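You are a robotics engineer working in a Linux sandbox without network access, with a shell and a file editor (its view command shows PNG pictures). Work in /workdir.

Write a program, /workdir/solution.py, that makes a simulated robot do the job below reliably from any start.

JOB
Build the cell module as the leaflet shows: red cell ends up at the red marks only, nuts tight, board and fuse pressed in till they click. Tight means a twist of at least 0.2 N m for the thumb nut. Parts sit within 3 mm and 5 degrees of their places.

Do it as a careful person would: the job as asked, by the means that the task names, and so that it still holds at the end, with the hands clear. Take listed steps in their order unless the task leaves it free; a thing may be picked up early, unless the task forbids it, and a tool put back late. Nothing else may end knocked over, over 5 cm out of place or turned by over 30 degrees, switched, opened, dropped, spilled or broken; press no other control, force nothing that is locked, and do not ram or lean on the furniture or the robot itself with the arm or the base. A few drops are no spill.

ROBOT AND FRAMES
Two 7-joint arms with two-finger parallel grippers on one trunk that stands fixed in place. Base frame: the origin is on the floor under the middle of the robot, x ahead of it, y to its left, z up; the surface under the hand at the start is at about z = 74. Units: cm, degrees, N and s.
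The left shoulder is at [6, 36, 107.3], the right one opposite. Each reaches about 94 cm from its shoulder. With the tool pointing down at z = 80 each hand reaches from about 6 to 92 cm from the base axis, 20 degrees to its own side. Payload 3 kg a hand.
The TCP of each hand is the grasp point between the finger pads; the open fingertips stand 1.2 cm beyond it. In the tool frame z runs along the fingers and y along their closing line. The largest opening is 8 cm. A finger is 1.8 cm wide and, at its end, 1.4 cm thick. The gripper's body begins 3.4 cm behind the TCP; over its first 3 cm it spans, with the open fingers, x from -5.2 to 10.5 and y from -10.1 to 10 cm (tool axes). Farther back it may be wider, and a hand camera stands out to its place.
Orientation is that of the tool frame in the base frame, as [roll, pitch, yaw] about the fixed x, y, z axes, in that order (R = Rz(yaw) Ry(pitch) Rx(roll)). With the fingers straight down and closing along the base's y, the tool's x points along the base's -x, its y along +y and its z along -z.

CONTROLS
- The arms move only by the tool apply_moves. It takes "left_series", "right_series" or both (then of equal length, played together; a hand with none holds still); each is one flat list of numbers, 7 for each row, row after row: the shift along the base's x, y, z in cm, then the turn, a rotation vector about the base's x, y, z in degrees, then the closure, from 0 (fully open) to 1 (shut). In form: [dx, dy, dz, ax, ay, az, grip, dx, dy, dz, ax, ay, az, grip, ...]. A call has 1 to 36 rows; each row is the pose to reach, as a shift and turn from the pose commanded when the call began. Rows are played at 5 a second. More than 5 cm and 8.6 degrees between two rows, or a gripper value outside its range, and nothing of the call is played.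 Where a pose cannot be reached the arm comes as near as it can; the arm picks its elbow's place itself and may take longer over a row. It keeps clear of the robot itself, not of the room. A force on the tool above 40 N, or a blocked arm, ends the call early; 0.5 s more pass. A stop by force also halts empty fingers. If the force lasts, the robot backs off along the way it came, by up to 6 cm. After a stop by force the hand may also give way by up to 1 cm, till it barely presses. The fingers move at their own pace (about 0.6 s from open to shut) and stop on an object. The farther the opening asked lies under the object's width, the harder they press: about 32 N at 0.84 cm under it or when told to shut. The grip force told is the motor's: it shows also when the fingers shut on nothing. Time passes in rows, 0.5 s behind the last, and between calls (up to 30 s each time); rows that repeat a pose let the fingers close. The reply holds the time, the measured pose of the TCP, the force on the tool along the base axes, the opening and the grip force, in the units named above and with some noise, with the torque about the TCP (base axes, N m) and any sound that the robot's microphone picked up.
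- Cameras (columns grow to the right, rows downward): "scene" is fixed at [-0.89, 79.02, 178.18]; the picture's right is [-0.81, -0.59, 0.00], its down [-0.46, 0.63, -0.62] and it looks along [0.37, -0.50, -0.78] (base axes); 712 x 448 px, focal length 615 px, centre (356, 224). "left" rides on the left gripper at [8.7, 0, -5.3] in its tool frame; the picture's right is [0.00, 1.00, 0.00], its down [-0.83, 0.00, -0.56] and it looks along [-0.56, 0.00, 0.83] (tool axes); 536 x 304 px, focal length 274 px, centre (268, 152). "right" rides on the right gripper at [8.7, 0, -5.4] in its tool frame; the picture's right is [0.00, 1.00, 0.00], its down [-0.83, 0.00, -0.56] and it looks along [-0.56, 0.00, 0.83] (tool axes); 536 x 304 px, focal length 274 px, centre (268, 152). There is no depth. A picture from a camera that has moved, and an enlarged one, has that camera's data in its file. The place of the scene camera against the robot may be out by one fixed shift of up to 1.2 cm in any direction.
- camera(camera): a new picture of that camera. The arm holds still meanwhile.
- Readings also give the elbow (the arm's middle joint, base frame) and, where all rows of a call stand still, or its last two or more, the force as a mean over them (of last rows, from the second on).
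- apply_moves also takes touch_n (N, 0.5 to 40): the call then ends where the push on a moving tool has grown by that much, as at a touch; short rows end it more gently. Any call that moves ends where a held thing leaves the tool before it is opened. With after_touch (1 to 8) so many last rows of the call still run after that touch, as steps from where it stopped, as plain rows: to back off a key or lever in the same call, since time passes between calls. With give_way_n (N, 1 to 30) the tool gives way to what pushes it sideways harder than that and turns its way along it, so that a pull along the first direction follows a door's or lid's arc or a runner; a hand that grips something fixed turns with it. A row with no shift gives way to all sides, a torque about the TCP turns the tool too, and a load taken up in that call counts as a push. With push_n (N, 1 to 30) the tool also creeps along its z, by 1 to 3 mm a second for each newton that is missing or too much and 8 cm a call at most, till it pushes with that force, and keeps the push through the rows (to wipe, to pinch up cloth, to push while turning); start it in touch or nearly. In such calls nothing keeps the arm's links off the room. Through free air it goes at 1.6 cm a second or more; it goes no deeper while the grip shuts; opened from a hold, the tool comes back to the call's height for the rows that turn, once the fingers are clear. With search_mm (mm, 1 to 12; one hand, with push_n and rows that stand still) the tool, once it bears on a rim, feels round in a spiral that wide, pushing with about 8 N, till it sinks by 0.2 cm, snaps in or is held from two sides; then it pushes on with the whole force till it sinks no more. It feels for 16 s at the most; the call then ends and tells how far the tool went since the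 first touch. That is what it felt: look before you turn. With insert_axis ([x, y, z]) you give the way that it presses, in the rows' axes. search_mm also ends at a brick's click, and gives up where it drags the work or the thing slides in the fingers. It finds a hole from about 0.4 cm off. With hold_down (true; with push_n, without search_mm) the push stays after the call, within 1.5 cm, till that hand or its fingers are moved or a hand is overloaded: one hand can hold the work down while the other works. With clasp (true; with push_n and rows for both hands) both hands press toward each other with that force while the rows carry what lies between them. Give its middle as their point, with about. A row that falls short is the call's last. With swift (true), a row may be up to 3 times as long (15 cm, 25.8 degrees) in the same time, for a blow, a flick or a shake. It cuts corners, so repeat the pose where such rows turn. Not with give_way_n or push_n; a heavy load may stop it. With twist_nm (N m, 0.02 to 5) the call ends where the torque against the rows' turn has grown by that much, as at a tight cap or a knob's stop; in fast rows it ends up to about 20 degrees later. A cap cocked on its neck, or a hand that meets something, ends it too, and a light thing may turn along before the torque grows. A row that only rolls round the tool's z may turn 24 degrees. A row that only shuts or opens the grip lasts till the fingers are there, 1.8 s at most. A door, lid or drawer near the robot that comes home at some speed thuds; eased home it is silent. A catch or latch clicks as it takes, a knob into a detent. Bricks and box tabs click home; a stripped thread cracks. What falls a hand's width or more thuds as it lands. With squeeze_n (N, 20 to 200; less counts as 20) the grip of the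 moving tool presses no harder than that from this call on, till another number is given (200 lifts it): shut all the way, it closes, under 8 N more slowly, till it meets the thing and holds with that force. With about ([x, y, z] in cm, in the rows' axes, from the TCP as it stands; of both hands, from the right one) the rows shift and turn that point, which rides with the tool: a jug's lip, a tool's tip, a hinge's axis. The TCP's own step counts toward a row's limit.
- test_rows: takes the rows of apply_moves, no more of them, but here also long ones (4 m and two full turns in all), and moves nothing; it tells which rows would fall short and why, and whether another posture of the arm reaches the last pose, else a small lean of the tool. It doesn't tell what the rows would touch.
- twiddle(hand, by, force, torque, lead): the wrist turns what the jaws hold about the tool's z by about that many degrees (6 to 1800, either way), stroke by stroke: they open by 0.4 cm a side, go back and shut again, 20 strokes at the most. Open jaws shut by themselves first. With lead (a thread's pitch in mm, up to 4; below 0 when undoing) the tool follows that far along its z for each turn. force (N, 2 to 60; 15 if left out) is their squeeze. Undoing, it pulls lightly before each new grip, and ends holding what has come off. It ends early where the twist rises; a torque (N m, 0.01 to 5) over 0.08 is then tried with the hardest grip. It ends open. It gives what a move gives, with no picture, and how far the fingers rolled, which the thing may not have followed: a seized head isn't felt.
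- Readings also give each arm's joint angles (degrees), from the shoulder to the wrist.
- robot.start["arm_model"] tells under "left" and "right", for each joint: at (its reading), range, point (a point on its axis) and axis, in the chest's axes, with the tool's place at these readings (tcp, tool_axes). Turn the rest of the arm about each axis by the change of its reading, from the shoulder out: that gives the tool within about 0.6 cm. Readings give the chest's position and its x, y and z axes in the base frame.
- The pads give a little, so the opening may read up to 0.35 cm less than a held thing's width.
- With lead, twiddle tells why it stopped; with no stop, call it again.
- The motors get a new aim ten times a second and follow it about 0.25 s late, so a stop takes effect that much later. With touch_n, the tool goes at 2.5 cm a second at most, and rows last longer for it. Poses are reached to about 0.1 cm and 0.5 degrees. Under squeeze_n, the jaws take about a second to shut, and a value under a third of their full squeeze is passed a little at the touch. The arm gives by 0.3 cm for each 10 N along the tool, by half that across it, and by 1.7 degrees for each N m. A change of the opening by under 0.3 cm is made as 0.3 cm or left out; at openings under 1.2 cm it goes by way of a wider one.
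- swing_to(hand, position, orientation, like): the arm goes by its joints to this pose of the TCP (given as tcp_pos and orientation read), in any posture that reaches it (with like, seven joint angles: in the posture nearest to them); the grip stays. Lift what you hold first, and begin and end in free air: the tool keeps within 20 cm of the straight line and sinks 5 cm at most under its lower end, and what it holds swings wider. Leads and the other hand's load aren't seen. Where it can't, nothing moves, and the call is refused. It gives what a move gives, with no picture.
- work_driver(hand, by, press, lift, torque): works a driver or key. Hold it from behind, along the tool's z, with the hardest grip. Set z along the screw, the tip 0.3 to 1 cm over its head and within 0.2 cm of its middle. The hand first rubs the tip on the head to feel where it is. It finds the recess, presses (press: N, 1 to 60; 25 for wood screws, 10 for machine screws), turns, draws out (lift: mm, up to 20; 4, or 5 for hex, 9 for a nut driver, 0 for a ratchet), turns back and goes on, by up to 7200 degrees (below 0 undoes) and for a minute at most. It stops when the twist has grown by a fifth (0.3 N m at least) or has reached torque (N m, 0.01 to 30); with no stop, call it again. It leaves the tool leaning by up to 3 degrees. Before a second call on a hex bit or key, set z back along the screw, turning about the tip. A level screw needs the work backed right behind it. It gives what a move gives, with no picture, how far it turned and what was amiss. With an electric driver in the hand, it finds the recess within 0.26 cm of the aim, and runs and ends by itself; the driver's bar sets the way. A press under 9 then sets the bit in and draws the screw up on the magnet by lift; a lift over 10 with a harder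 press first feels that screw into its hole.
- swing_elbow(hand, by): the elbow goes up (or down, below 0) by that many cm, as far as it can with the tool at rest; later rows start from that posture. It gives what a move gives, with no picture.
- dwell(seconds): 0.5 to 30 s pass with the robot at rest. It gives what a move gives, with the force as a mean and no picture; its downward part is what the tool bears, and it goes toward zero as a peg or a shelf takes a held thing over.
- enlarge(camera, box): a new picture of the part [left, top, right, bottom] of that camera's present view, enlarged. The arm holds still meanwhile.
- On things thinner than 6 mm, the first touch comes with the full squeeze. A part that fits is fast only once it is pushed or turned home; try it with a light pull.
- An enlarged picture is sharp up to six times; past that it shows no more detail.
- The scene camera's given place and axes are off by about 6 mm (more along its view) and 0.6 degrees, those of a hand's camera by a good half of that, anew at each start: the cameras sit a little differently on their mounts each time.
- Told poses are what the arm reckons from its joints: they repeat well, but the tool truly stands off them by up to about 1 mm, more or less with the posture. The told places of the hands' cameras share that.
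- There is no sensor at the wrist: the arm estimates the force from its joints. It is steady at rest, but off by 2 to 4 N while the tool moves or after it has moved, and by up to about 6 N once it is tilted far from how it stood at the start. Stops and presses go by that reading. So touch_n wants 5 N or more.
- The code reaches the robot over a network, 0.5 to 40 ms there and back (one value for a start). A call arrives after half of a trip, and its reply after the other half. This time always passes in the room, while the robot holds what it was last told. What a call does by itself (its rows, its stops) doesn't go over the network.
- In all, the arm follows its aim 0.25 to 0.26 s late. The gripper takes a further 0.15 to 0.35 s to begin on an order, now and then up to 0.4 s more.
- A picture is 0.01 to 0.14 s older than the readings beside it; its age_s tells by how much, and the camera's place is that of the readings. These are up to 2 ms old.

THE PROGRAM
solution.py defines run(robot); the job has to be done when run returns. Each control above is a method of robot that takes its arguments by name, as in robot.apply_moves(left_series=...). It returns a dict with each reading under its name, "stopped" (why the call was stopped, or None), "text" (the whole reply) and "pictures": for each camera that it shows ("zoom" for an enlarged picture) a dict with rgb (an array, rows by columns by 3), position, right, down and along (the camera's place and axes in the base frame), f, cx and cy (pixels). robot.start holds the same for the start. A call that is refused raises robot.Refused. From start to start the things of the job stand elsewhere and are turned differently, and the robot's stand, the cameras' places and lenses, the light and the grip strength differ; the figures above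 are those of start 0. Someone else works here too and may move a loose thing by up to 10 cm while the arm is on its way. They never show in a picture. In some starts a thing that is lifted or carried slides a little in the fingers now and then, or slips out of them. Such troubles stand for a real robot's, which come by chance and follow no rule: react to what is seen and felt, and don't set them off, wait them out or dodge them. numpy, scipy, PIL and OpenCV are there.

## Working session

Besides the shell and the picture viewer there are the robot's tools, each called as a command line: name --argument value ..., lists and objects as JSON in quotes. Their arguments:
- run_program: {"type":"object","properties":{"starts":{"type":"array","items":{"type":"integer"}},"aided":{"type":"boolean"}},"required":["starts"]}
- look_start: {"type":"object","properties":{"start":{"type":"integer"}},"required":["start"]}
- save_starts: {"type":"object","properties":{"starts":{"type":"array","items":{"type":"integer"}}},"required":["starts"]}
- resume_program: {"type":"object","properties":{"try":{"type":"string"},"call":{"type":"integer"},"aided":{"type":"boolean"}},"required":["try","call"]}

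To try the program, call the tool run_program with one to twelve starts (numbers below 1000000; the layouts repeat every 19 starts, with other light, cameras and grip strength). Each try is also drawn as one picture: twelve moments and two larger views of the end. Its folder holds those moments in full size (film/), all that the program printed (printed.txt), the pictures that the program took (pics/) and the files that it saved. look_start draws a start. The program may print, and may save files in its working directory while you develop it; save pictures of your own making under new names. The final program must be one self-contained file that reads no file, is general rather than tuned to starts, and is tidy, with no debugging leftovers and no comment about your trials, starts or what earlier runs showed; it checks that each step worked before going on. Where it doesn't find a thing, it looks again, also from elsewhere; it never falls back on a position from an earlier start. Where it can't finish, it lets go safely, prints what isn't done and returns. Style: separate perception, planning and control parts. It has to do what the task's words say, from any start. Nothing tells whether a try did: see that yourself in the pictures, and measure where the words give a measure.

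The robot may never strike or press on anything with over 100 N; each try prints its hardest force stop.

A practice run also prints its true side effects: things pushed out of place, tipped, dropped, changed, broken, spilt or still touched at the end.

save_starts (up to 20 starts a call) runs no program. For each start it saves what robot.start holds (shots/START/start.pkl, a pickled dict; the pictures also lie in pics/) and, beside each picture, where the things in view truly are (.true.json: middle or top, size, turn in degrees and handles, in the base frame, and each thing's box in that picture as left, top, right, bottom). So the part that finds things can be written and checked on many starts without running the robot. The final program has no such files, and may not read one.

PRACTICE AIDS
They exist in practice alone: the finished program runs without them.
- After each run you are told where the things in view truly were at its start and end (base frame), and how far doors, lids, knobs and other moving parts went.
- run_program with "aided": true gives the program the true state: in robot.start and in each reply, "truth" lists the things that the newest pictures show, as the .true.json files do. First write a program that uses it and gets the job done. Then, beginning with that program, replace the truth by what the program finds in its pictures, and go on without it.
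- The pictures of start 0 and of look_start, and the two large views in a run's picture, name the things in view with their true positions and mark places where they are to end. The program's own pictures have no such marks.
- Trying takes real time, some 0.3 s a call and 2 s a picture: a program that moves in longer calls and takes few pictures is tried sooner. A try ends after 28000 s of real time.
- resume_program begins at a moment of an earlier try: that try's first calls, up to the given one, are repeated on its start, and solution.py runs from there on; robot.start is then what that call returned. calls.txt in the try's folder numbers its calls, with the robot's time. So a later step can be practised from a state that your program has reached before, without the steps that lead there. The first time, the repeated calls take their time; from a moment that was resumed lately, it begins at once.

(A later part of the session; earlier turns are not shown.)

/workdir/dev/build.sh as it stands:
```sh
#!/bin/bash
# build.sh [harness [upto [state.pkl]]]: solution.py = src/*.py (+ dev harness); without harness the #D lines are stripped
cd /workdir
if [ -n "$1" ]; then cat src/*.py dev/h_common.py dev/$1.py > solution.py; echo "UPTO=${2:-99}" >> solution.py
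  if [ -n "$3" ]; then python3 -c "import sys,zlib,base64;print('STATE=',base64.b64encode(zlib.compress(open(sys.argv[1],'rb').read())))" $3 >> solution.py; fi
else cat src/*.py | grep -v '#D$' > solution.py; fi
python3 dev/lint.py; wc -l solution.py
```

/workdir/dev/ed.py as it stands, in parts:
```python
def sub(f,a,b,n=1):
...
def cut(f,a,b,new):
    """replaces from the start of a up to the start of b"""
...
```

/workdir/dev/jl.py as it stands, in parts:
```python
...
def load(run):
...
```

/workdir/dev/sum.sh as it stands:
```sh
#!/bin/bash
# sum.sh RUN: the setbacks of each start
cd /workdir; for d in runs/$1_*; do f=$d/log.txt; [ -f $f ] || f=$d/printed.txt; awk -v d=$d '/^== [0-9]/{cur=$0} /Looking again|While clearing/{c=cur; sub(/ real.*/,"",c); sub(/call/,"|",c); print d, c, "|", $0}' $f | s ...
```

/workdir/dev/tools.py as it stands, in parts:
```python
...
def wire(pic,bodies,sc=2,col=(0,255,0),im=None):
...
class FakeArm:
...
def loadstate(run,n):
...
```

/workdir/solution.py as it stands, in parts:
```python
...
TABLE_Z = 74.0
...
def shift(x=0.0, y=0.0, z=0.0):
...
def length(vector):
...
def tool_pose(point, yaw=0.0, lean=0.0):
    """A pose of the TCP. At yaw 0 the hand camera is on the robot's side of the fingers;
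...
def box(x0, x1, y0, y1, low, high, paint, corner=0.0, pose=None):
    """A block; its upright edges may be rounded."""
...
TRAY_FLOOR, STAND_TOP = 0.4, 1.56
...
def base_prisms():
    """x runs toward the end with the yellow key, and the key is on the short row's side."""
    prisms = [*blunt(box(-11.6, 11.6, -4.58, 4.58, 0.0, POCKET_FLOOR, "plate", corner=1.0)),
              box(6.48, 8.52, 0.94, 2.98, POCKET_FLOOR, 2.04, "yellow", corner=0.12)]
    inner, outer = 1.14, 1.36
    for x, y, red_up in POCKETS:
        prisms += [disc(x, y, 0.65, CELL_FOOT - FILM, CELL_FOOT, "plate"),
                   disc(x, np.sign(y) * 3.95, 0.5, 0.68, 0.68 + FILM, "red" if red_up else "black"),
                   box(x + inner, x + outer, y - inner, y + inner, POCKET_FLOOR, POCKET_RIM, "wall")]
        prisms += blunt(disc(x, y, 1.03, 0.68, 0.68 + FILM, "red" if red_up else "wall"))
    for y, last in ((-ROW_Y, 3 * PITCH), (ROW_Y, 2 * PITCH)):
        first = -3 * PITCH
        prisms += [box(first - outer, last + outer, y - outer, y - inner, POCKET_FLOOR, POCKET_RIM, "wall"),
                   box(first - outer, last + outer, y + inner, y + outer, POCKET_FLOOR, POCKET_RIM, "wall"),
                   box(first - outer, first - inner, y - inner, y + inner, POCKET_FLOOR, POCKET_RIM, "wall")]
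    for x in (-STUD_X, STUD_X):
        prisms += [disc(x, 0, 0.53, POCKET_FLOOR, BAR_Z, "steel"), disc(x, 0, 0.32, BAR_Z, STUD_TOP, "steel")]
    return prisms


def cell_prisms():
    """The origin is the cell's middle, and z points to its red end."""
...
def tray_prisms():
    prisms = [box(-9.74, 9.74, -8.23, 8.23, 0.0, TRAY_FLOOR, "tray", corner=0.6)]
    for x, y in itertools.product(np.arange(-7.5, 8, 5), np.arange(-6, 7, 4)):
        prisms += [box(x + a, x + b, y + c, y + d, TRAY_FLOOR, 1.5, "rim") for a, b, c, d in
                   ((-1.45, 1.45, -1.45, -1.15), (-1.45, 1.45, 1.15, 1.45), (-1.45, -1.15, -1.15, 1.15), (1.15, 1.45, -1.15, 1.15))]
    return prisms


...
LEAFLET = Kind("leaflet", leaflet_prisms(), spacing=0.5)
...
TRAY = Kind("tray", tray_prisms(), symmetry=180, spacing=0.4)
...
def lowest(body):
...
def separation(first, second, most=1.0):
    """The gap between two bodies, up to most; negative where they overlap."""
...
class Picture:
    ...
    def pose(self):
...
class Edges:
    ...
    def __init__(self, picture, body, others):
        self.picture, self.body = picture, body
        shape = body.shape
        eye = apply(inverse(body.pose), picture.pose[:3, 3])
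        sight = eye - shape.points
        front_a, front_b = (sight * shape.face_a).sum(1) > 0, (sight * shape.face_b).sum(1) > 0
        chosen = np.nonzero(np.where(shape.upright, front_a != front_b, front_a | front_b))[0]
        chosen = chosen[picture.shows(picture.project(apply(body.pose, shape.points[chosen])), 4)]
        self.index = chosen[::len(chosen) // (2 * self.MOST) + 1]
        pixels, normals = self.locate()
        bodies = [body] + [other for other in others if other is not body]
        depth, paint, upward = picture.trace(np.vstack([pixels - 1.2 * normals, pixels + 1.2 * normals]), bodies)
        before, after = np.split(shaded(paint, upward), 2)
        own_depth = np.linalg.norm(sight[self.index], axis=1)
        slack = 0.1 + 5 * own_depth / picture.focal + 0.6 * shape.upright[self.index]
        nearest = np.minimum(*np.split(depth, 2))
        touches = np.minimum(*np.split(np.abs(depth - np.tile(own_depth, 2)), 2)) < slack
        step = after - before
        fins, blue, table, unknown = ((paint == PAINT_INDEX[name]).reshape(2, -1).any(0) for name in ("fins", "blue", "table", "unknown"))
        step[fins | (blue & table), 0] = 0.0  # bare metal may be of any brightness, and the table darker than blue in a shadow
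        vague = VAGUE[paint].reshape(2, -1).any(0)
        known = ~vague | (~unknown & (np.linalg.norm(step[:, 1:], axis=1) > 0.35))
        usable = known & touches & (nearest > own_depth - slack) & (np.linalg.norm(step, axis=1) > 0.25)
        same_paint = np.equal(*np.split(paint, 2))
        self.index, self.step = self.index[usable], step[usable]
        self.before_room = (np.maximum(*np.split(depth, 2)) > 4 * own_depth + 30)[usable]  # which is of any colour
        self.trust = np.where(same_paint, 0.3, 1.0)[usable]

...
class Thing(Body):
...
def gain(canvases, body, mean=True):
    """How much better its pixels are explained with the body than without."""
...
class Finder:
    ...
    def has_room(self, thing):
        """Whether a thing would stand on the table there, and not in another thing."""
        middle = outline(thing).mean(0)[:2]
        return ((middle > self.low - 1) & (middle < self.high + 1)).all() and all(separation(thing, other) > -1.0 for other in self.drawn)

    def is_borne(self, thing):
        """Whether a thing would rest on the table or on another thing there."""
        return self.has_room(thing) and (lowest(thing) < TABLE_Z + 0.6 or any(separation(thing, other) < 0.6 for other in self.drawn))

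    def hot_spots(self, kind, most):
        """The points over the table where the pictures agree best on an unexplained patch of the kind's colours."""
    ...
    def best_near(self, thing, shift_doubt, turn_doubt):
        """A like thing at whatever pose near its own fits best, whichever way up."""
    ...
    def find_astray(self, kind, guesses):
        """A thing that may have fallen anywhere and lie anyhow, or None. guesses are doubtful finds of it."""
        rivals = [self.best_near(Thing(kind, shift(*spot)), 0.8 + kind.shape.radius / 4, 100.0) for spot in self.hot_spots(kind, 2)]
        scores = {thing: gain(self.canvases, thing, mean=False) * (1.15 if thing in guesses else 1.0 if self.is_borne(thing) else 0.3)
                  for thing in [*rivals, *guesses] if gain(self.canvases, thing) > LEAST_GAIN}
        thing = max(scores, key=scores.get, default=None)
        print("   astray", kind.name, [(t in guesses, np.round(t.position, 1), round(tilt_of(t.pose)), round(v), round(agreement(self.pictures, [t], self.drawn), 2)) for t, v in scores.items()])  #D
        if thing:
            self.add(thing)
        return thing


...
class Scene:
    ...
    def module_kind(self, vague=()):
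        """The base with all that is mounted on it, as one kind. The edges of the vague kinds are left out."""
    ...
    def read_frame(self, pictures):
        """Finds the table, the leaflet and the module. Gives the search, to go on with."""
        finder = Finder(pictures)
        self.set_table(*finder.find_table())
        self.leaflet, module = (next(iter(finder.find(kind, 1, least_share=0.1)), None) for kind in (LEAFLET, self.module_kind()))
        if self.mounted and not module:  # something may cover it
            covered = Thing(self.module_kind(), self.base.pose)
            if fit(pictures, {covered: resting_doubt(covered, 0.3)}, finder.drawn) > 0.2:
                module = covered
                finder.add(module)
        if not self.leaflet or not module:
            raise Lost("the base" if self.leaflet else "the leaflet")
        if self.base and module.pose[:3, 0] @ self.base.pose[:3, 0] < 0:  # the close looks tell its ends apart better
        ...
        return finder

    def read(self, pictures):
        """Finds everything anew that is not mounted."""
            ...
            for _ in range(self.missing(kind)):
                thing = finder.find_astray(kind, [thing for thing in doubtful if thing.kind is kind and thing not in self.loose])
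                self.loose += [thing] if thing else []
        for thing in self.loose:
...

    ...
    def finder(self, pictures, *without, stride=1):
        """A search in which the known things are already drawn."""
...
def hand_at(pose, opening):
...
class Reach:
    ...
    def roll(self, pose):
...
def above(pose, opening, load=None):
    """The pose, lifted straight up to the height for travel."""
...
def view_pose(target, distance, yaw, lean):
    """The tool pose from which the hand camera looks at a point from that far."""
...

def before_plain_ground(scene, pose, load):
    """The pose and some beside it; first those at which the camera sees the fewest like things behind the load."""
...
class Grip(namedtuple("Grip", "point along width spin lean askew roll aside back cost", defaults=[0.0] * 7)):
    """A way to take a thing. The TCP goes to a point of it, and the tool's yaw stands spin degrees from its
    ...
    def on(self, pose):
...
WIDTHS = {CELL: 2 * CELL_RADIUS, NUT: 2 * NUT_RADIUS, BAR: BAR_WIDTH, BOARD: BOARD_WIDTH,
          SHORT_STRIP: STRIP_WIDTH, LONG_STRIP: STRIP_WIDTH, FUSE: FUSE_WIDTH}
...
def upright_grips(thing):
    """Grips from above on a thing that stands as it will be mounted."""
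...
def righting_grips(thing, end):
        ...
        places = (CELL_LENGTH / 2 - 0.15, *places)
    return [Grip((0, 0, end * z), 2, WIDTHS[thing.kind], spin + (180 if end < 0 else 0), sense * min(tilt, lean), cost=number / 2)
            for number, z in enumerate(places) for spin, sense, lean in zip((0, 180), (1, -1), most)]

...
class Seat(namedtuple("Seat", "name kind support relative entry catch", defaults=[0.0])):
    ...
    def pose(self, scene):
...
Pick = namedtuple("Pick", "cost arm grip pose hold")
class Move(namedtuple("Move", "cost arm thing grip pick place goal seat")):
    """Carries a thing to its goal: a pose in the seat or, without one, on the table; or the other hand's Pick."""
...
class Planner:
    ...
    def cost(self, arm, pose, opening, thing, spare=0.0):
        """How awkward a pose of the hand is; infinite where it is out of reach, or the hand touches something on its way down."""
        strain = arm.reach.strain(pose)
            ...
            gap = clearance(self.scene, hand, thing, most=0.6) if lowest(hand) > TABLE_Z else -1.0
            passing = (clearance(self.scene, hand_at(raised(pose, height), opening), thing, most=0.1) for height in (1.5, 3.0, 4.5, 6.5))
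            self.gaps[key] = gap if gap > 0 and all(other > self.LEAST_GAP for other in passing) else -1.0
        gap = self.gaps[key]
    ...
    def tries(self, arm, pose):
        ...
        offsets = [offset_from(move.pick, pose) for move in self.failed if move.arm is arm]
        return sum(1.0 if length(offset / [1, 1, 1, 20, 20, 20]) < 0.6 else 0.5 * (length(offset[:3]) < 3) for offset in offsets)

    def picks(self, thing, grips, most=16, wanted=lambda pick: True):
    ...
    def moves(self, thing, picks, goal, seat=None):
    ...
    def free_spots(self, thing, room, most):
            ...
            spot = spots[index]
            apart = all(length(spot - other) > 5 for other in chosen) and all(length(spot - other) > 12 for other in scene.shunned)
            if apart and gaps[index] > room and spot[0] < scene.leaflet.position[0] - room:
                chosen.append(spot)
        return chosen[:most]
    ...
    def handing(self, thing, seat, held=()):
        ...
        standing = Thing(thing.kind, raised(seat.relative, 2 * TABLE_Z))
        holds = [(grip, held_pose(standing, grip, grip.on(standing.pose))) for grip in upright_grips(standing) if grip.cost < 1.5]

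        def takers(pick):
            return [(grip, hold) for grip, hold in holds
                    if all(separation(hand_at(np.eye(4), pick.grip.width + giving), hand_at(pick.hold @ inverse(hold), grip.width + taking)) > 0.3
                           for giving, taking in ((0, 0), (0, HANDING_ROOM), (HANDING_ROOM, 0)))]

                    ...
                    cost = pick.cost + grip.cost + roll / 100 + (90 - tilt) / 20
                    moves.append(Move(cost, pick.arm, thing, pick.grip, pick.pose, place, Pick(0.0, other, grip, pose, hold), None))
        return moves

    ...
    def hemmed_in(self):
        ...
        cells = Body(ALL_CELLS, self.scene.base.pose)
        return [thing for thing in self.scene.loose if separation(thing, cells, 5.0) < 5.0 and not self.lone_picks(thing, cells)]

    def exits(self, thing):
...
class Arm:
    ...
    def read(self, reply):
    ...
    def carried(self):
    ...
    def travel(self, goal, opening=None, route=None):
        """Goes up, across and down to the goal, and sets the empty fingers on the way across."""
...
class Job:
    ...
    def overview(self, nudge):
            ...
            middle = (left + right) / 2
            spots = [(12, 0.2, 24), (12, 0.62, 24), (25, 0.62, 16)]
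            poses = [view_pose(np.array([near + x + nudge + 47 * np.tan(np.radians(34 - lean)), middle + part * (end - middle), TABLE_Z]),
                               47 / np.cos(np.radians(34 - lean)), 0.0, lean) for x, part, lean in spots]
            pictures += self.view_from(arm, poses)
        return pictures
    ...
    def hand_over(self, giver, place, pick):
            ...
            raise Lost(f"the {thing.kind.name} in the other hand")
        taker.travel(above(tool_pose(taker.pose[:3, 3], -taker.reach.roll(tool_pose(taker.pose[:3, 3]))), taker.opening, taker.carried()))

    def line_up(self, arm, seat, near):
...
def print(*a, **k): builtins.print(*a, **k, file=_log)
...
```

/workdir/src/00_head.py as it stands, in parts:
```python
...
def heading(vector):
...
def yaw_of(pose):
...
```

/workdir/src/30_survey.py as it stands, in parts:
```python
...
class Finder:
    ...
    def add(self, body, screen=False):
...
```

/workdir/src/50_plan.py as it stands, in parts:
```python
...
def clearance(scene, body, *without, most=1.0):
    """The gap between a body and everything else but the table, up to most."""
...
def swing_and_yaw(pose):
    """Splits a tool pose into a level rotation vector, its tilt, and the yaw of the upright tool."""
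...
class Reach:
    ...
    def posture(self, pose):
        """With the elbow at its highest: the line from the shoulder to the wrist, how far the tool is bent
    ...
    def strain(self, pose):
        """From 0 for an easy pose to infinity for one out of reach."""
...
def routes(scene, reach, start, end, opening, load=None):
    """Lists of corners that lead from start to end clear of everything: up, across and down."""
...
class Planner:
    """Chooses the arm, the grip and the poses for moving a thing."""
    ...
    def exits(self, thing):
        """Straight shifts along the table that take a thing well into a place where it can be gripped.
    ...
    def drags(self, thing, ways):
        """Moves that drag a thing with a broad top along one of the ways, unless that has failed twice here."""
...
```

```bash
cd /workdir && python3 - <<'EOF'
exec(open('dev/ed.py').read())
cut('12','''    for x, y in itertools.product(np.arange(-7.5, 8, 5), np.arange(-6, 7, 4)):''','''    return prisms


def leaflet_prisms''','''    inner, outer = 1.15, 1.45
    rims = [(-outer, outer, -outer, -inner), (-outer, outer, inner, outer),
            (-outer, -inner, -inner, inner), (inner, outer, -inner, inner)]
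    for x, y in itertools.product(np.arange(-7.5, 8, 5), np.arange(-6, 7, 4)):
        prisms += [box(x + x0, x + x1, y + y0, y + y1, TRAY_FLOOR, 1.5, "rim") for x0, x1, y0, y1 in rims]
''')
sub('20','''.any(0) for name in ("fins", "blue", "table", "unknown"))''','''.any(0)
                                      for name in ("fins", "blue", "table", "unknown"))''')
sub('30','''        return ((middle > self.low - 1) & (middle < self.high + 1)).all() and all(separation(thing, other) > -1.0 for other in self.drawn)
''','''        on_table = ((middle > self.low - 1) & (middle < self.high + 1)).all()
        return on_table and all(separation(thing, other) > -1.0 for other in self.drawn)
''')
sub('30','''        return self.has_room(thing) and (lowest(thing) < TABLE_Z + 0.6 or any(separation(thing, other) < 0.6 for other in self.drawn))
''','''        rests = lowest(thing) < TABLE_Z + 0.6 or any(separation(thing, other) < 0.6 for other in self.drawn)
        return rests and self.has_room(thing)
''')
sub('30','''        rivals = [self.best_near(Thing(kind, shift(*spot)), 0.8 + kind.shape.radius / 4, 100.0) for spot in self.hot_spots(kind, 2)]
        scores = {thing: gain(self.canvases, thing, mean=False) * (1.15 if thing in guesses else 1.0 if self.is_borne(thing) else 0.3)
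''','''        def weight(thing):
            return 1.15 if thing in guesses else 1.0 if self.is_borne(thing) else 0.3

        reach = 0.8 + kind.shape.radius / 4
        rivals = [self.best_near(Thing(kind, shift(*spot)), reach, 100.0) for spot in self.hot_spots(kind, 2)]
        scores = {thing: gain(self.canvases, thing, mean=False) * weight(thing)
''')
sub('40','''least_share=0.1)), None) for kind in (LEAFLET, self.module_kind()))''','''least_share=0.1)), None)
                                for kind in (LEAFLET, self.module_kind()))''')
sub('40','''                thing = finder.find_astray(kind, [thing for thing in doubtful if thing.kind is kind and thing not in self.loose])
''','''                guesses = [thing for thing in doubtful if thing.kind is kind and thing not in self.loose]
                thing = finder.find_astray(kind, guesses)
''')
sub('50','''    return [Grip((0, 0, end * z), 2, WIDTHS[thing.kind], spin + (180 if end < 0 else 0), sense * min(tilt, lean), cost=number / 2)
            for number, z in enumerate(places) for spin, sense, lean in zip((0, 180), (1, -1), most)]''','''    spins = (0, 180) if end > 0 else (180, 360)
    return [Grip((0, 0, end * z), 2, WIDTHS[thing.kind], spin, sense * min(tilt, lean), cost=number / 2)
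            for number, z in enumerate(places) for spin, sense, lean in zip(spins, (1, -1), most)]''')
sub('50','''"""How awkward a pose of the hand is; infinite where it is out of reach, or the hand touches something on its way down."""''','''"""How awkward a pose of the hand is; infinite if it is out of reach, or something is in its way down."""''')
sub('50','''thing, most=0.1) for height in (1.5, 3.0, 4.5, 6.5))''','''thing, most=0.1)
                       for height in (1.5, 3.0, 4.5, 6.5))''')
sub('50','''else 0.5 * (length(offset[:3]) < 3) for offset in offsets)''','''else 0.5 * (length(offset[:3]) < 3)
                   for offset in offsets)''')
sub('50','''            apart = all(length(spot - other) > 5 for other in chosen) and all(length(spot - other) > 12 for other in scene.shunned)
            if apart and gaps''','''            apart = all(length(spot - other) > 5 for other in chosen)
            trusted = all(length(spot - other) > 12 for other in scene.shunned)
            if apart and trusted and gaps''')
sub('50','''grip.on(standing.pose))) for grip in upright_grips(standing) if grip.cost < 1.5]''','''grip.on(standing.pose)))
                 for grip in upright_grips(standing) if grip.cost < 1.5]''')
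sub('50','''pick.grip.width + giving), hand_at(pick.hold''','''pick.grip.width + giving),
                                      hand_at(pick.hold''')
sub('50','''                    moves.append(Move(cost, pick.arm, thing, pick.grip, pick.pose, place, Pick(0.0, other, grip, pose, hold), None))
''','''                    taking = Pick(0.0, other, grip, pose, hold)
                    moves.append(Move(cost, pick.arm, thing, pick.grip, pick.pose, place, taking, None))
''')
sub('50','''        return [thing for thing in self.scene.loose if separation(thing, cells, 5.0) < 5.0 and''','''        return [thing for thing in self.scene.loose
                if separation(thing, cells, 5.0) < 5.0 and''')
sub('70','''            spots = [(12, 0.2, 24), (12, 0.62, 24), (25, 0.62, 16)]
            poses = [view_pose(np.array([near + x + nudge + 47 * np.tan(np.radians(34 - lean)), middle + part * (end - middle), TABLE_Z]),
                               47 / np.cos(np.radians(34 - lean)), 0.0, lean) for x, part, lean in spots]
''','''            poses = [view_from_over(near + ahead + nudge, middle + part * (end - middle), 47.0, lean)
                     for ahead, part, lean in ((12, 0.2, 24), (12, 0.62, 24), (25, 0.62, 16))]
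''')
sub('50','''def before_plain_ground(''','''def view_from_over(x, y, height, lean):
    """The tool pose at which the hand camera is that high over a spot of the table, and looks ahead."""
    slant = np.radians(34 - lean)
    return view_pose(np.array([x + height * np.tan(slant), y, TABLE_Z]), height / np.cos(slant), 0.0, lean)


def before_plain_ground(''')
sub('70','''        taker.travel(above(tool_pose(taker.pose[:3, 3], -taker.reach.roll(tool_pose(taker.pose[:3, 3]))), taker.opening, taker.carried()))
''','''        easy = -taker.reach.roll(tool_pose(taker.pose[:3, 3]))
        taker.travel(above(tool_pose(taker.pose[:3, 3], easy), taker.opening, taker.carried()))
''')
EOF
dev/build.sh && awk 'length>128' solution.py | wc -l; diff <(cat src_bak_086/*.py) <(cat src/*.py) | grep -c '^[<>]'; python3 - <<'EOF'
exec(open('/workdir/dev/tools.py').read())
print(len(TRAY.shape.prisms), TRAY.shape.wire.sum(0), view_from_over(50,10,47.,24)[:3,3], view_pose(np.array([50 + 47 * np.tan(np.radians(34 - 24)), 10, TABLE_Z]),47 / np.cos(np.radians(34 - 24)), 0.0, 24)[:3,3])
import solution_086 as o
print(len(o.TRAY.shape.prisms), o.TRAY.shape.wire.sum(0), np.abs(o.TRAY.shape.wire-TRAY.shape.wire).max())
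EOF
dev/build.sh h2
```

```text
2630 solution.py
0
180
65 [   0.   -0. 2120.] [ 55.57   10.    112.545] [ 55.57   10.    112.545]
65 [   0.   -0. 2120.] 0.0
UNDEFINED PRE in run 2721
2744 solution.py
```

run_program --starts '[1030,1016,1019,1043]' --aided true

```text
start 1030: the program ran to its end; ended at 1471 s after 821 calls; force stops 0; side effects: none; picture: runs/089_start1030/film.png
truly, at the start (base frame, cm): battery base middle [65.0, -2.4, 79.4], turned -86.0 degrees; battery cell middle [58.2, 27.6, 77.9], turned 97.0 degrees; battery cell middle [48.8, 22.3, 77.9], turned 144.0 degrees; battery cell middle [63.7, 24.2, 77.9], turned -169.0 degrees; battery cell middle [53.2, 26.9, 77.9], turned -122.0 degrees; battery cell middle [47.8, 30.3, 77.9], turned -75.0 degrees; battery cell middle [59.2, 19.6, 77.9], turned -28.0 degrees; battery cell middle [51.4, 9.9, 77.5], turned 143.0 degrees; battery cell middle [77.1, 31.4, 77.5], turned -56.0 degrees; battery cell middle [49.3, 18.4, 77.9], turned 113.0 degrees; battery cell middle [64.2, 20.3, 77.9], turned 160.0 degrees; battery cell middle [53.7, 23.0, 77.9], turned -153.0 degrees; battery cell middle [48.3, 26.3, 77.9], turned -106.0 degrees; battery cell middle [57.7, 31.5, 77.9], turned -59.0 degrees; long contact strip middle [43.9, -15.6, 74.7], turned -92.0 degrees; short contact strip middle [54.0, -27.7, 74.7], turned 109.0 degrees
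truly, at the end (base frame, cm): battery base middle [65.0, -2.4, 79.4], turned -86.0 degrees; battery cell middle [63.3, -5.1, 78.2], turned 72.0 degrees; battery cell middle [62.7, 2.3, 78.2], turned 129.0 degrees; battery cell middle [63.7, -10.0, 78.2], turned 169.0 degrees; battery cell middle [66.6, 2.7, 78.2], turned -38.0 degrees; battery cell middle [62.6, 4.9, 78.2], turned 148.0 degrees; battery cell middle [66.4, 5.2, 78.2], turned -78.0 degrees; battery cell middle [63.1, -2.6, 78.2], turned 103.0 degrees; battery cell middle [63.5, -7.5, 78.2], turned -178.0 degrees; battery cell middle [62.9, -0.1, 78.2], turned -131.0 degrees; long contact strip middle [63.1, -2.6, 81.9], turned -86.0 degrees; short contact strip middle [66.9, -1.0, 81.8], turned 94.0 degrees; clamp bar middle [65.1, -2.3, 83.6], turned -86.0 degrees; thumb nut middle [65.8, -12.6, 84.1], turned 20.0 degrees; thumb nut middle [64.3, 7.8, 84.2], turned -60.0 degrees; protection board middle [65.0, -0.3, 84.4], turned -86.0 degrees
END call 821 real 1128 recoveries 1 []

start 1016: the program ran to its end; ended at 1410 s after 780 calls; force stops 0; side effects: none; picture: runs/089_start1016/film.png
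truly, at the start (base frame, cm): battery base middle [60.4, -12.4, 79.4], turned -82.0 degrees; battery cell middle [53.6, 27.3, 77.5], turned 33.0 degrees; battery cell middle [49.0, 10.9, 77.9], turned 142.0 degrees; battery cell middle [63.9, 12.3, 77.9], turned -171.0 degrees; battery cell middle [53.6, 15.3, 77.9], turned -124.0 degrees; battery cell middle [46.1, 31.9, 77.5], turned 157.0 degrees; battery cell middle [59.3, 7.8, 77.9], turned -30.0 degrees; battery cell middle [54.3, 7.3, 77.9], turned 17.0 degrees; battery cell middle [59.6, 31.1, 77.5], turned 133.0 degrees; battery cell middle [49.4, 6.9, 77.9], turned 111.0 degrees; battery cell middle [64.3, 8.3, 77.9], turned 158.0 degrees; battery cell middle [54.0, 11.3, 77.9], turned -155.0 degrees; battery cell middle [48.6, 14.8, 77.9], turned -108.0 degrees; battery cell middle [58.2, 19.8, 77.9], turned -61.0 degrees; long contact strip middle [42.2, -22.9, 74.7], turned 98.0 degrees; short contact strip middle [46.5, -41.0, 74.7], turned 131.0 degrees
truly, at the end (base frame, cm): battery base middle [60.5, -12.4, 79.4], turned -82.0 degrees; battery cell middle [58.3, -10.3, 78.2], turned -5.0 degrees; battery cell middle [58.6, -12.7, 78.2], turned 135.0 degrees; battery cell middle [59.0, -15.2, 78.2], turned 167.0 degrees; battery cell middle [58.0, -7.8, 78.2], turned -146.0 degrees; battery cell middle [61.5, -4.8, 78.2], turned 120.0 degrees; battery cell middle [59.7, -20.0, 78.2], turned -5.0 degrees; battery cell middle [62.2, -9.7, 78.2], turned 95.0 degrees; battery cell middle [59.3, -17.5, 78.2], turned 89.0 degrees; battery cell middle [61.8, -7.3, 78.2], turned -162.0 degrees; battery cell middle [57.6, -5.4, 78.2], turned -115.0 degrees; long contact strip middle [58.6, -12.7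, 81.9], turned -82.0 degrees; short contact strip middle [62.3, -10.9, 81.8], turned 98.0 degrees; clamp bar middle [60.6, -12.4, 83.6], turned -82.0 degrees; thumb nut middle [62.0, -22.5, 84.1], turned -117.0 degrees; thumb nut middle [59.1, -2.3, 84.2], turned -20.0 degrees
END call 780 real 1095 recoveries 0 []

start 1019: the program ran to its end; ended at 1728 s after 953 calls; force stops 0; side effects: none; picture: runs/089_start1019/film.png
truly, at the start (base frame, cm): battery base middle [64.8, -13.6, 79.4], turned -95.0 degrees; battery cell middle [63.3, 14.4, 77.9], turned 87.0 degrees; battery cell middle [53.1, 10.9, 77.9], turned 134.0 degrees; battery cell middle [68.1, 10.2, 77.9], turned -179.0 degrees; battery cell middle [58.3, 14.6, 77.9], turned -132.0 degrees; battery cell middle [52.6, 26.7, 77.5], turned -144.0 degrees; battery cell middle [62.9, 6.4, 77.9], turned -38.0 degrees; battery cell middle [57.9, 6.6, 77.9], turned 9.0 degrees; battery cell middle [73.0, 26.4, 77.5], turned -113.0 degrees; battery cell middle [53.0, 6.9, 77.9], turned 103.0 degrees; battery cell middle [69.8, 0.1, 75.5], turned -150.0 degrees; battery cell middle [58.1, 10.6, 77.9], turned -163.0 degrees; battery cell middle [48.3, 19.5, 77.5], turned -33.0 degrees; battery cell middle [63.5, 18.4, 77.9], turned -69.0 degrees; long contact strip middle [45.2, -42.6, 74.7], turned -81.0 degrees; short contact strip middle [46.3, -24.8, 74.7], turned 134.0 degrees
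truly, at the end (base frame, cm): battery base middle [64.8, -13.5, 79.4], turned -96.0 degrees; battery cell middle [63.6, -6.0, 78.2], turned 96.0 degrees; battery cell middle [62.7, -15.8, 78.2], turned 160.0 degrees; battery cell middle [62.4, -18.3, 78.2], turned -59.0 degrees; battery cell middle [62.2, -20.7, 78.2], turned -12.0 degrees; battery cell middle [63.4, -8.5, 78.2], turned 98.0 degrees; battery cell middle [62.9, -13.4, 78.2], turned 176.0 degrees; battery cell middle [63.2, -10.9, 78.2], turned -54.0 degrees; long contact strip middle [63.0, -13.3, 81.9], turned -96.0 degrees; short contact strip middle [66.9, -12.5, 81.8], turned 85.0 degrees; clamp bar middle [64.9, -13.5, 83.6], turned -96.0 degrees; thumb nut middle [65.8, -3.4, 84.2], turned -2.0 degrees; thumb nut middle [63.9, -23.7, 84.1], turned -126.0 degrees; protection board middle [65.1, -11.5, 84.4], turned -95.0 degrees; fuse middle [64.5, -19.1, 85.1], turned 84.0 degrees; fuse block middle [70.0, -49.0, 74.8], turned -90.0 degrees
END call 953 real 1304 recoveries 2 []

start 1043: the program ran to its end; ended at 1786 s after 911 calls; force stops 0; side effects: none; picture: runs/089_start1043/film.png
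truly, at the start (base frame, cm): battery base middle [55.5, 0.9, 79.4], turned -89.0 degrees; battery cell middle [52.5, 29.0, 77.9], turned 90.0 degrees; battery cell middle [42.5, 25.0, 77.9], turned 137.0 degrees; battery cell middle [57.5, 25.0, 77.9], turned -176.0 degrees; battery cell middle [47.5, 29.0, 77.9], turned -129.0 degrees; battery cell middle [42.5, 33.0, 77.9], turned -82.0 degrees; battery cell middle [52.5, 21.0, 77.9], turned -35.0 degrees; battery cell middle [47.5, 21.0, 77.9], turned 12.0 degrees; battery cell middle [52.3, 39.2, 77.5], turned 83.0 degrees; battery cell middle [42.5, 21.0, 77.9], turned 106.0 degrees; battery cell middle [61.5, 14.3, 75.0], turned -168.0 degrees; battery cell middle [47.5, 25.0, 77.9], turned -160.0 degrees; battery cell middle [36.9, 36.9, 77.5], turned 64.0 degrees; battery cell middle [52.5, 33.0, 77.9], turned -66.0 degrees; long contact strip middle [34.0, -14.8, 74.7], turned -95.0 degrees; short contact strip middle [44.4, -22.1, 74.7], turned -80.0 degrees
truly, at the end (base frame, cm): battery base middle [55.8, 1.0, 79.4], turned -89.0 degrees; battery cell middle [54.1, -6.5, 78.2], turned 46.0 degrees; battery cell middle [54.0, -1.5, 78.2], turned 155.0 degrees; battery cell middle [53.8, 5.9, 78.2], turned -49.0 degrees; battery cell middle [53.8, 3.4, 78.2], turned -2.0 degrees; battery cell middle [53.7, 8.3, 78.2], turned 55.0 degrees; battery cell middle [53.9, 0.9, 78.2], turned 92.0 degrees; battery cell middle [57.6, 8.5, 78.2], turned -152.0 degrees; battery cell middle [54.0, -4.0, 78.2], turned 171.0 degrees; long contact strip middle [53.9, 0.9, 81.9], turned -89.0 degrees; short contact strip middle [57.7, 2.3, 81.8], turned -89.0 degrees; clamp bar middle [55.9, 1.0, 83.6], turned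 -89.0 degrees; thumb nut middle [56.0, -9.2, 84.1], turned 172.0 degrees; thumb nut middle [55.6, 11.2, 84.2], turned 57.0 degrees; protection board middle [55.9, 3.0, 84.4], turned -88.0 degrees; fuse middle [56.1, -4.6, 85.1], turned -89.0 degrees
solution.py:903: RuntimeWarning: invalid value encountered in scalar divide
  self.ratios = [gain(self.canvases, rival, mean=False) / gain(self.canvases, thing, mean=False) for rival in rivals]  #D
END call 911 real 1429 recoveries 2 []
```

```bash
cd /workdir && dev/sum.sh 089; grep "^== 18\|^== 19" runs/089_start1030/log.txt; python3 - <<'EOF'
import pickle,glob
for f in sorted(glob.glob('/workdir/runs/089_start1030/state*.pkl')):
    st=pickle.load(open(f,'rb'))
    if len(st['mounted'])==18 and st['fast'][-1]:
        st['done']=-1;st['n']=853
        for a in st['arms']: a['parked']=False
        pickle.dump(st,open('/workdir/dev/s1030.pkl','wb'));print(f);break
EOF
dev/build.sh h2 99 dev/s1030.pkl
```

```text
1019 == 15 clamp bar | 508 | the room round the clamp bar. 
1019 == 19 fuse | 830 | the fuse, which slipped out of the fingers. 
1030 == 14 orange strip | 414 | the long strip. 
1043 == 18 board | 734 | the board. 
1043 == 19 fuse | 802 | strange 6.9 a thing that was moved. 
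== 18  board call 693 real 1001
== 18  board call 713 real 1022
== 19  fuse call 744 real 1054
== 19  fuse call 755 real 1064
== 19  fuse call 770 real 1079
/workdir/runs/089_start1030/state0693.pkl
UNDEFINED PRE in run 2721
2745 solution.py
```

resume_program --try "087_start1030" --call 853 --aided true

```text
start 1030: the program ran to its end; ended at 2165 s after 233 calls; force stops 0; side effects: none; picture: runs/090_start1030/film.png
truly, at the start (base frame, cm): battery base middle [65.0, -2.4, 79.4], turned -86.0 degrees; battery cell middle [58.2, 27.6, 77.9], turned 97.0 degrees; battery cell middle [48.8, 22.3, 77.9], turned 144.0 degrees; battery cell middle [63.7, 24.2, 77.9], turned -169.0 degrees; battery cell middle [53.2, 26.9, 77.9], turned -122.0 degrees; battery cell middle [47.8, 30.3, 77.9], turned -75.0 degrees; battery cell middle [59.2, 19.6, 77.9], turned -28.0 degrees; battery cell middle [51.4, 9.9, 77.5], turned 143.0 degrees; battery cell middle [77.1, 31.4, 77.5], turned -56.0 degrees; battery cell middle [49.3, 18.4, 77.9], turned 113.0 degrees; battery cell middle [64.2, 20.3, 77.9], turned 160.0 degrees; battery cell middle [53.7, 23.0, 77.9], turned -153.0 degrees; battery cell middle [48.3, 26.3, 77.9], turned -106.0 degrees; battery cell middle [57.7, 31.5, 77.9], turned -59.0 degrees; long contact strip middle [43.9, -15.6, 74.7], turned -92.0 degrees; short contact strip middle [54.0, -27.7, 74.7], turned 109.0 degrees
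truly, at the end (base frame, cm): battery base middle [64.8, -2.5, 79.4], turned -84.0 degrees; battery cell middle [63.2, -5.2, 78.2], turned 73.0 degrees; battery cell middle [62.4, 2.1, 78.2], turned 135.0 degrees; battery cell middle [62.6, -0.3, 78.2], turned 168.0 degrees; battery cell middle [66.3, 2.6, 78.2], turned -66.0 degrees; battery cell middle [62.1, 4.6, 78.2], turned 164.0 degrees; battery cell middle [62.9, -2.8, 78.2], turned 105.0 degrees; battery cell middle [63.7, -10.2, 78.2], turned 137.0 degrees; battery cell middle [63.4, -7.7, 78.2], turned -177.0 degrees; battery cell middle [66.0, 5.1, 78.2], turned 150.0 degrees; long contact strip middle [62.9, -2.8, 81.9], turned -84.0 degrees; short contact strip middle [66.6, -1.1, 81.8], turned 95.0 degrees; clamp bar middle [64.8, -2.6, 83.6], turned -84.0 degrees; thumb nut middle [65.9, -12.7, 84.1], turned 59.0 degrees; thumb nut middle [63.7, 7.6, 84.1], turned -121.0 degrees; protection board middle [84.1, -23.1, 74.6], turned -4.0 degrees
END call 1086 real 1272 recoveries 8 ['board']
```

```bash
cd /workdir; cp solution_086.py solution.py; grep -v "shares\|unwind" runs/090_start1030/log.txt | cut -c1-260 | head -40; ls runs/090_start1030/state*
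```

```text
== recover 1 call 853
   loose [('board', 84.2, -23.0, 74.0, 0), ('fuse', 69.4, -42.7, 74.6, 96)]
== 18  board call 881 real 28
  strange 0.0  [1]  look board 1 share 0.60 [-0.11 -0.12 -0.01] [ 84.07 -23.09  73.97] 0 [-0.14 -0.12  0.62]
== 18  board call 885 real 63
  shoved True 0.0 [ 84.68 -23.01  77.23] [ 85.1  -35.    77.23] [ 84.75 -22.99  77.09] (array([ 30.34, -26.26,   0.  ]), 92.3558135811976)
Looking again for the board, which had to be slid free.
== recover 1 call 890
   loose [('board', 84.2, -23.0, 74.0, 0), ('fuse', 69.3, -42.6, 74.7, 97)]
== 18  board call 918 real 127
  strange 0.0  [2]  look board 1 share 0.60 [-0.05 -0.12  0.  ] [ 84.11 -23.08  73.97] 0 [-0.14 -0.12  0.63]
== 18  board call 922 real 161
Looking again for a way to take the board.
== recover 2 call 922
   loose [('board', 84.2, -22.9, 74.0, 0), ('fuse', 69.4, -42.7, 74.7, 97)]
== 18  board call 949 real 338
Looking again for a way to take the board.
== recover 3 call 949
   loose [('board', 84.2, -22.9, 74.0, 0), ('fuse', 69.4, -42.6, 74.8, 98)]
== 18  board call 973 real 514
Looking again for a way to take the board.
== recover 4 call 973
   loose [('board', 84.2, -23.0, 74.0, 0), ('fuse', 69.4, -42.7, 74.6, 95)]
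== 18  board call 1000 real 664
Looking again for a way to take the board.
== recover 5 call 1000
   loose [('board', 84.2, -23.0, 74.0, 0), ('fuse', 69.4, -42.6, 74.7, 97)]
== 18  board call 1027 real 813
Looking again for a way to take the board.
== recover 6 call 1027
   loose [('board', 84.2, -22.9, 74.0, 0), ('fuse', 69.3, -42.7, 74.7, 96)]
== 18  board call 1051 real 963
Looking again for a way to take the board.
== recover 7 call 1051
   loose [('board', 84.2, -23.0, 74.0, 1), ('fuse', 69.3, -42.6, 74.6, 95)]
== 18  board call 1078 real 1129
Looking again for a way to take the board.
runs/090_start1030/state0853.pkl
runs/090_start1030/state0881.pkl
runs/090_start1030/state0885.pkl
runs/090_start1030/state0890.pkl
runs/090_start1030/state0918.pkl
runs/090_start1030/state0922.pkl
runs/090_start1030/state0949.pkl
runs/090_start1030/state0973.pkl
runs/090_start1030/state1000.pkl
runs/090_start1030/state1027.pkl
runs/090_start1030/state1051.pkl
runs/090_start1030/state1078.pkl
```

```bash
cd /workdir && grep "^88[5-9] \|^89[01] \|^91[89] \|^92[0-2] " runs/090_start1030/joints.txt; cat > dev/t_tmp.py <<'EOF'
exec(open('/workdir/dev/tools.py').read())
arms=[FakeArm('left'),FakeArm('right')]
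for n in (885,922):
    S,st,seats=loadstate('090_start1030',n);b=S.loose[0];P=Planner(S,arms,[]);t0=time.time()
    if n==885: ways=P.exits(b);print([(round(heading(w)),round(length(w))) for w in ways],S.high,S.leaflet.position,yaw_of(S.leaflet.pose))
    ms=sorted(P.drags(b,ways),key=lambda m:m.cost);print(n,len(ms),time.time()-t0)
    for m in ms[:8]:
        sw,yaw=swing_and_yaw(m.pick);print('  %.1f'%m.cost,m.pick[:3,3],sw.round(),round(yaw),(m.place-m.pick)[:2,3],'gap %.2f strain %.1f'%(clearance(S,hand_at(m.pick,0.),b),m.arm.reach.strain(m.pick)),'above gap %.2f'%clearance(S,hand_at(above(m.pick,0.),0.)), 'routes',len(list(itertools.islice(routes(S,m.arm.reach,tool_pose([70,-30,95],0),above(m.pick,0.),8.0),3))),len(list(itertools.islice(routes(S,m.arm.reach,tool_pose([70,-30,95],0),above(m.pick,0.),0.0),3))))
EOF
python3 dev/t_tmp.py
```

```text
888 apply_moves right [-26.7, 58.0, 43.2, 86.6, -8.1, 19.3, -93.4] [35.31, -44.41, 118.89] [84.63, -22.95, 88.87] [-150.1, 28.0, -80.1]
889 apply_moves right [-23.5, 71.1, 40.6, 79.8, -10.3, 14.3, -97.8] [37.41, -43.79, 111.58] [84.68, -23.08, 77.8] [-150.1, 28.0, -80.1]
890 apply_moves right [-23.2, 72.1, 40.4, 78.9, -10.4, 14.1, -98.1] [37.5, -43.72, 111.02] [84.75, -22.99, 77.09] [-150.0, 28.0, -80.1]
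891 apply_moves left [-17.5, 5.9, 0.5, 106.2, 0.1, 67.7, -17.0] [16.89, 39.39, 137.89] [62.38, 53.26, 110.45] [-179.9, 0.3, -179.9]
921 apply_moves right [-0.3, 47.9, 13.3, 62.2, -15.0, 77.2, -34.0] [34.81, -34.3, 122.51] [79.93, -27.63, 96.16] [-179.9, -7.7, -132.6]
[(-120, 12), (-88, 12), (-68, 12), (-168, 15), (-112, 12), (-104, 12), (-96, 12)] [93.333 53.333] [73.248  1.037 74.103] -0.07420950165613617
885 48 17.840813398361206
  5.4 [ 84.678 -23.007  77.228] [ 30. -26.   0.] 92 [  0.419 -11.993] gap 0.39 strain 0.3 above gap 1.00 routes 3 3
  5.9 [ 84.678 -23.007  77.228] [ 30. -26.   0.] 92 [ -1.254 -11.934] gap 0.39 strain 0.3 above gap 1.00 routes 3 3
  6.1 [ 82.687 -22.681  77.041] [ 30. -11.   0.] 96 [ -6.    -10.392] gap 0.14 strain 0.7 above gap 1.00 routes 3 3
  6.2 [ 82.687 -22.681  77.041] [ 30. -11.   0.] 96 [  0.419 -11.993] gap 0.14 strain 0.7 above gap 1.00 routes 3 3
  6.3 [ 82.217 -22.653  77.234] [ 37. -14.   0.] 112 [-14.672  -3.119] gap 0.66 strain 0.5 above gap 0.77 routes 3 3
  6.5 [ 82.687 -22.681  77.041] [ 30. -11.   0.] 96 [ -4.495 -11.126] gap 0.14 strain 0.7 above gap 1.00 routes 3 3
  6.6 [ 82.687 -22.681  77.041] [ 30. -11.   0.] 96 [ -2.903 -11.644] gap 0.14 strain 0.7 above gap 1.00 routes 3 3
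  6.7 [ 82.687 -22.681  77.041] [ 30. -11.   0.] 96 [ -1.254 -11.934] gap 0.14 strain 0.7 above gap 1.00 routes 3 3
922 47 2.870224952697754
  5.5 [ 84.724 -22.999  77.229] [ 30. -26.   0.] 92 [  0.419 -11.993] gap 0.37 strain 0.3 above gap 1.00 routes 3 3
  6.0 [ 84.724 -22.999  77.229] [ 30. -26.   0.] 92 [ -1.254 -11.934] gap 0.37 strain 0.3 above gap 1.00 routes 3 3
  6.1 [ 82.734 -22.674  77.048] [ 30. -11.   0.] 96 [ -6.    -10.392] gap 0.13 strain 0.7 above gap 1.00 routes 3 3
  6.2 [ 82.734 -22.674  77.048] [ 30. -11.   0.] 96 [  0.419 -11.993] gap 0.13 strain 0.7 above gap 1.00 routes 3 3
  6.3 [ 82.263 -22.646  77.24 ] [ 37. -14.   0.] 112 [-14.672  -3.119] gap 0.63 strain 0.5 above gap 0.76 routes 3 3
  6.4 [ 82.263 -22.646  77.24 ] [ 37. -14.   0.] 112 [  0.419 -11.993] gap 0.63 strain 0.5 above gap 0.76 routes 3 3
  6.5 [ 82.734 -22.674  77.048] [ 30. -11.   0.] 96 [ -4.495 -11.126] gap 0.13 strain 0.7 above gap 1.00 routes 3 3
  6.6 [ 82.734 -22.674  77.048] [ 30. -11.   0.] 96 [ -2.903 -11.644] gap 0.13 strain 0.7 above gap 1.00 routes 3 3
```

```bash
cd /workdir && python3 - <<'EOF'
import glob,re,json,numpy as np,pickle
R=[]
for f in glob.glob('/workdir/runs/0[5-9]*/joints.txt'):
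    for l in open(f):
        m=re.findall(r'\[.*?\]',l)
        if m:
            j=json.loads(m[0])
            if j[5]<22: R.append((j[5],j[4],j[6],f.split('/')[3],l.split()[0],l.split()[2]))
R.sort();print(len(R));print(np.histogram([r[0] for r in R],np.arange(-2,24,2)))
seen=set()
for r in R:
    if r[3] not in seen and len(seen)<14: seen.add(r[3]);print(r)
st=pickle.load(open('/workdir/shots/0/start.pkl','rb'));print(st['arm_model']['right']['range'])
EOF
cat > dev/t_tmp.py <<'EOF'
exec(open('/workdir/dev/tools.py').read())
arms=[FakeArm('left'),FakeArm('right')];R=arms[1].reach
P=lambda p,o:shift(*p)@np.block([[Rotation.from_euler('xyz',o,degrees=True).as_matrix(),np.zeros((3,1))],[np.zeros((1,3)),1]])
for p,o,j in(([84.75,-22.99,77.09],[-150,28,-80.1],14.1),([77.04,-49.13,76.7],[164.8,15,100.1],13.4),([79.46,-46.71,76.61],[165,15.1,100.2],17.2),([77.87,-48.64,76.62],[165.2,14.6,-140],52.5)): print(j,R.posture(P(p,o))[1:],R.strain(P(p,o)))
S,st,seats=loadstate('090_start1030',922);goal=above(P([84.75,-22.99,77.09],[-150,28,-80.1]),0.)
print(len(list(routes(S,R,P([79.93,-27.63,96.16],[-179.9,-7.7,-132.6]),goal,8.0))))
EOF
python3 dev/t_tmp.py
```

```text
4358
(array([ 38,  56,  66, 101, 245, 267, 334, 429, 549, 576, 639, 884]), array([-2,  0,  2,  4,  6,  8, 10, 12, 14, 16, 18, 20, 22]))
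(-33.4, 140.0, -207.6, '077_start76', '407', 'left')
(-33.4, 145.2, -208.3, '080_start76', '398', 'left')
(-33.3, -47.0, -208.3, '085_start99', '605', 'right')
(-33.3, 137.9, -207.3, '079_start76', '411', 'left')
(-33.3, 142.8, -207.6, '076_start76', '401', 'left')
(-32.9, 151.3, -208.3, '075_start76', '389', 'left')
(-29.3, -8.4, -101.7, '075_start75', '791', 'right')
(-29.0, 4.2, -119.6, '084_start94', '787', 'right')
(-5.5, -12.5, 15.9, '062_start50', '526', 'left')
(-3.9, 4.8, -89.5, '072_start1010', '519', 'right')
(-3.7, -67.7, -111.9, '070_start56', '763', 'right')
(-2.7, 13.5, -181.3, '062_start41', '821', 'right')
(-2.6, -63.1, -93.2, '075_start78', '819', 'right')
(-2.0, 41.2, -91.4, '083_start83', '836', 'right')
[[-164.0, 164.0], [-99.0, 99.0], [-164.0, 164.0], [6.0, 174.0], [-164.0, 164.0], [-33.0, 179.0], [-209.0, 119.0]]
14.1 (7.658744264926092, np.float64(78.31278865131753)) 0.35771214464254364
13.4 (13.043185178840467, np.float64(-126.64594311737596)) 0.5081595521969152
17.2 (16.635132012967105, np.float64(-128.53592623258766)) 0.5391791497244954
52.5 (52.24491331877438, np.float64(21.037051564524518)) 0.707773421902103
7
```

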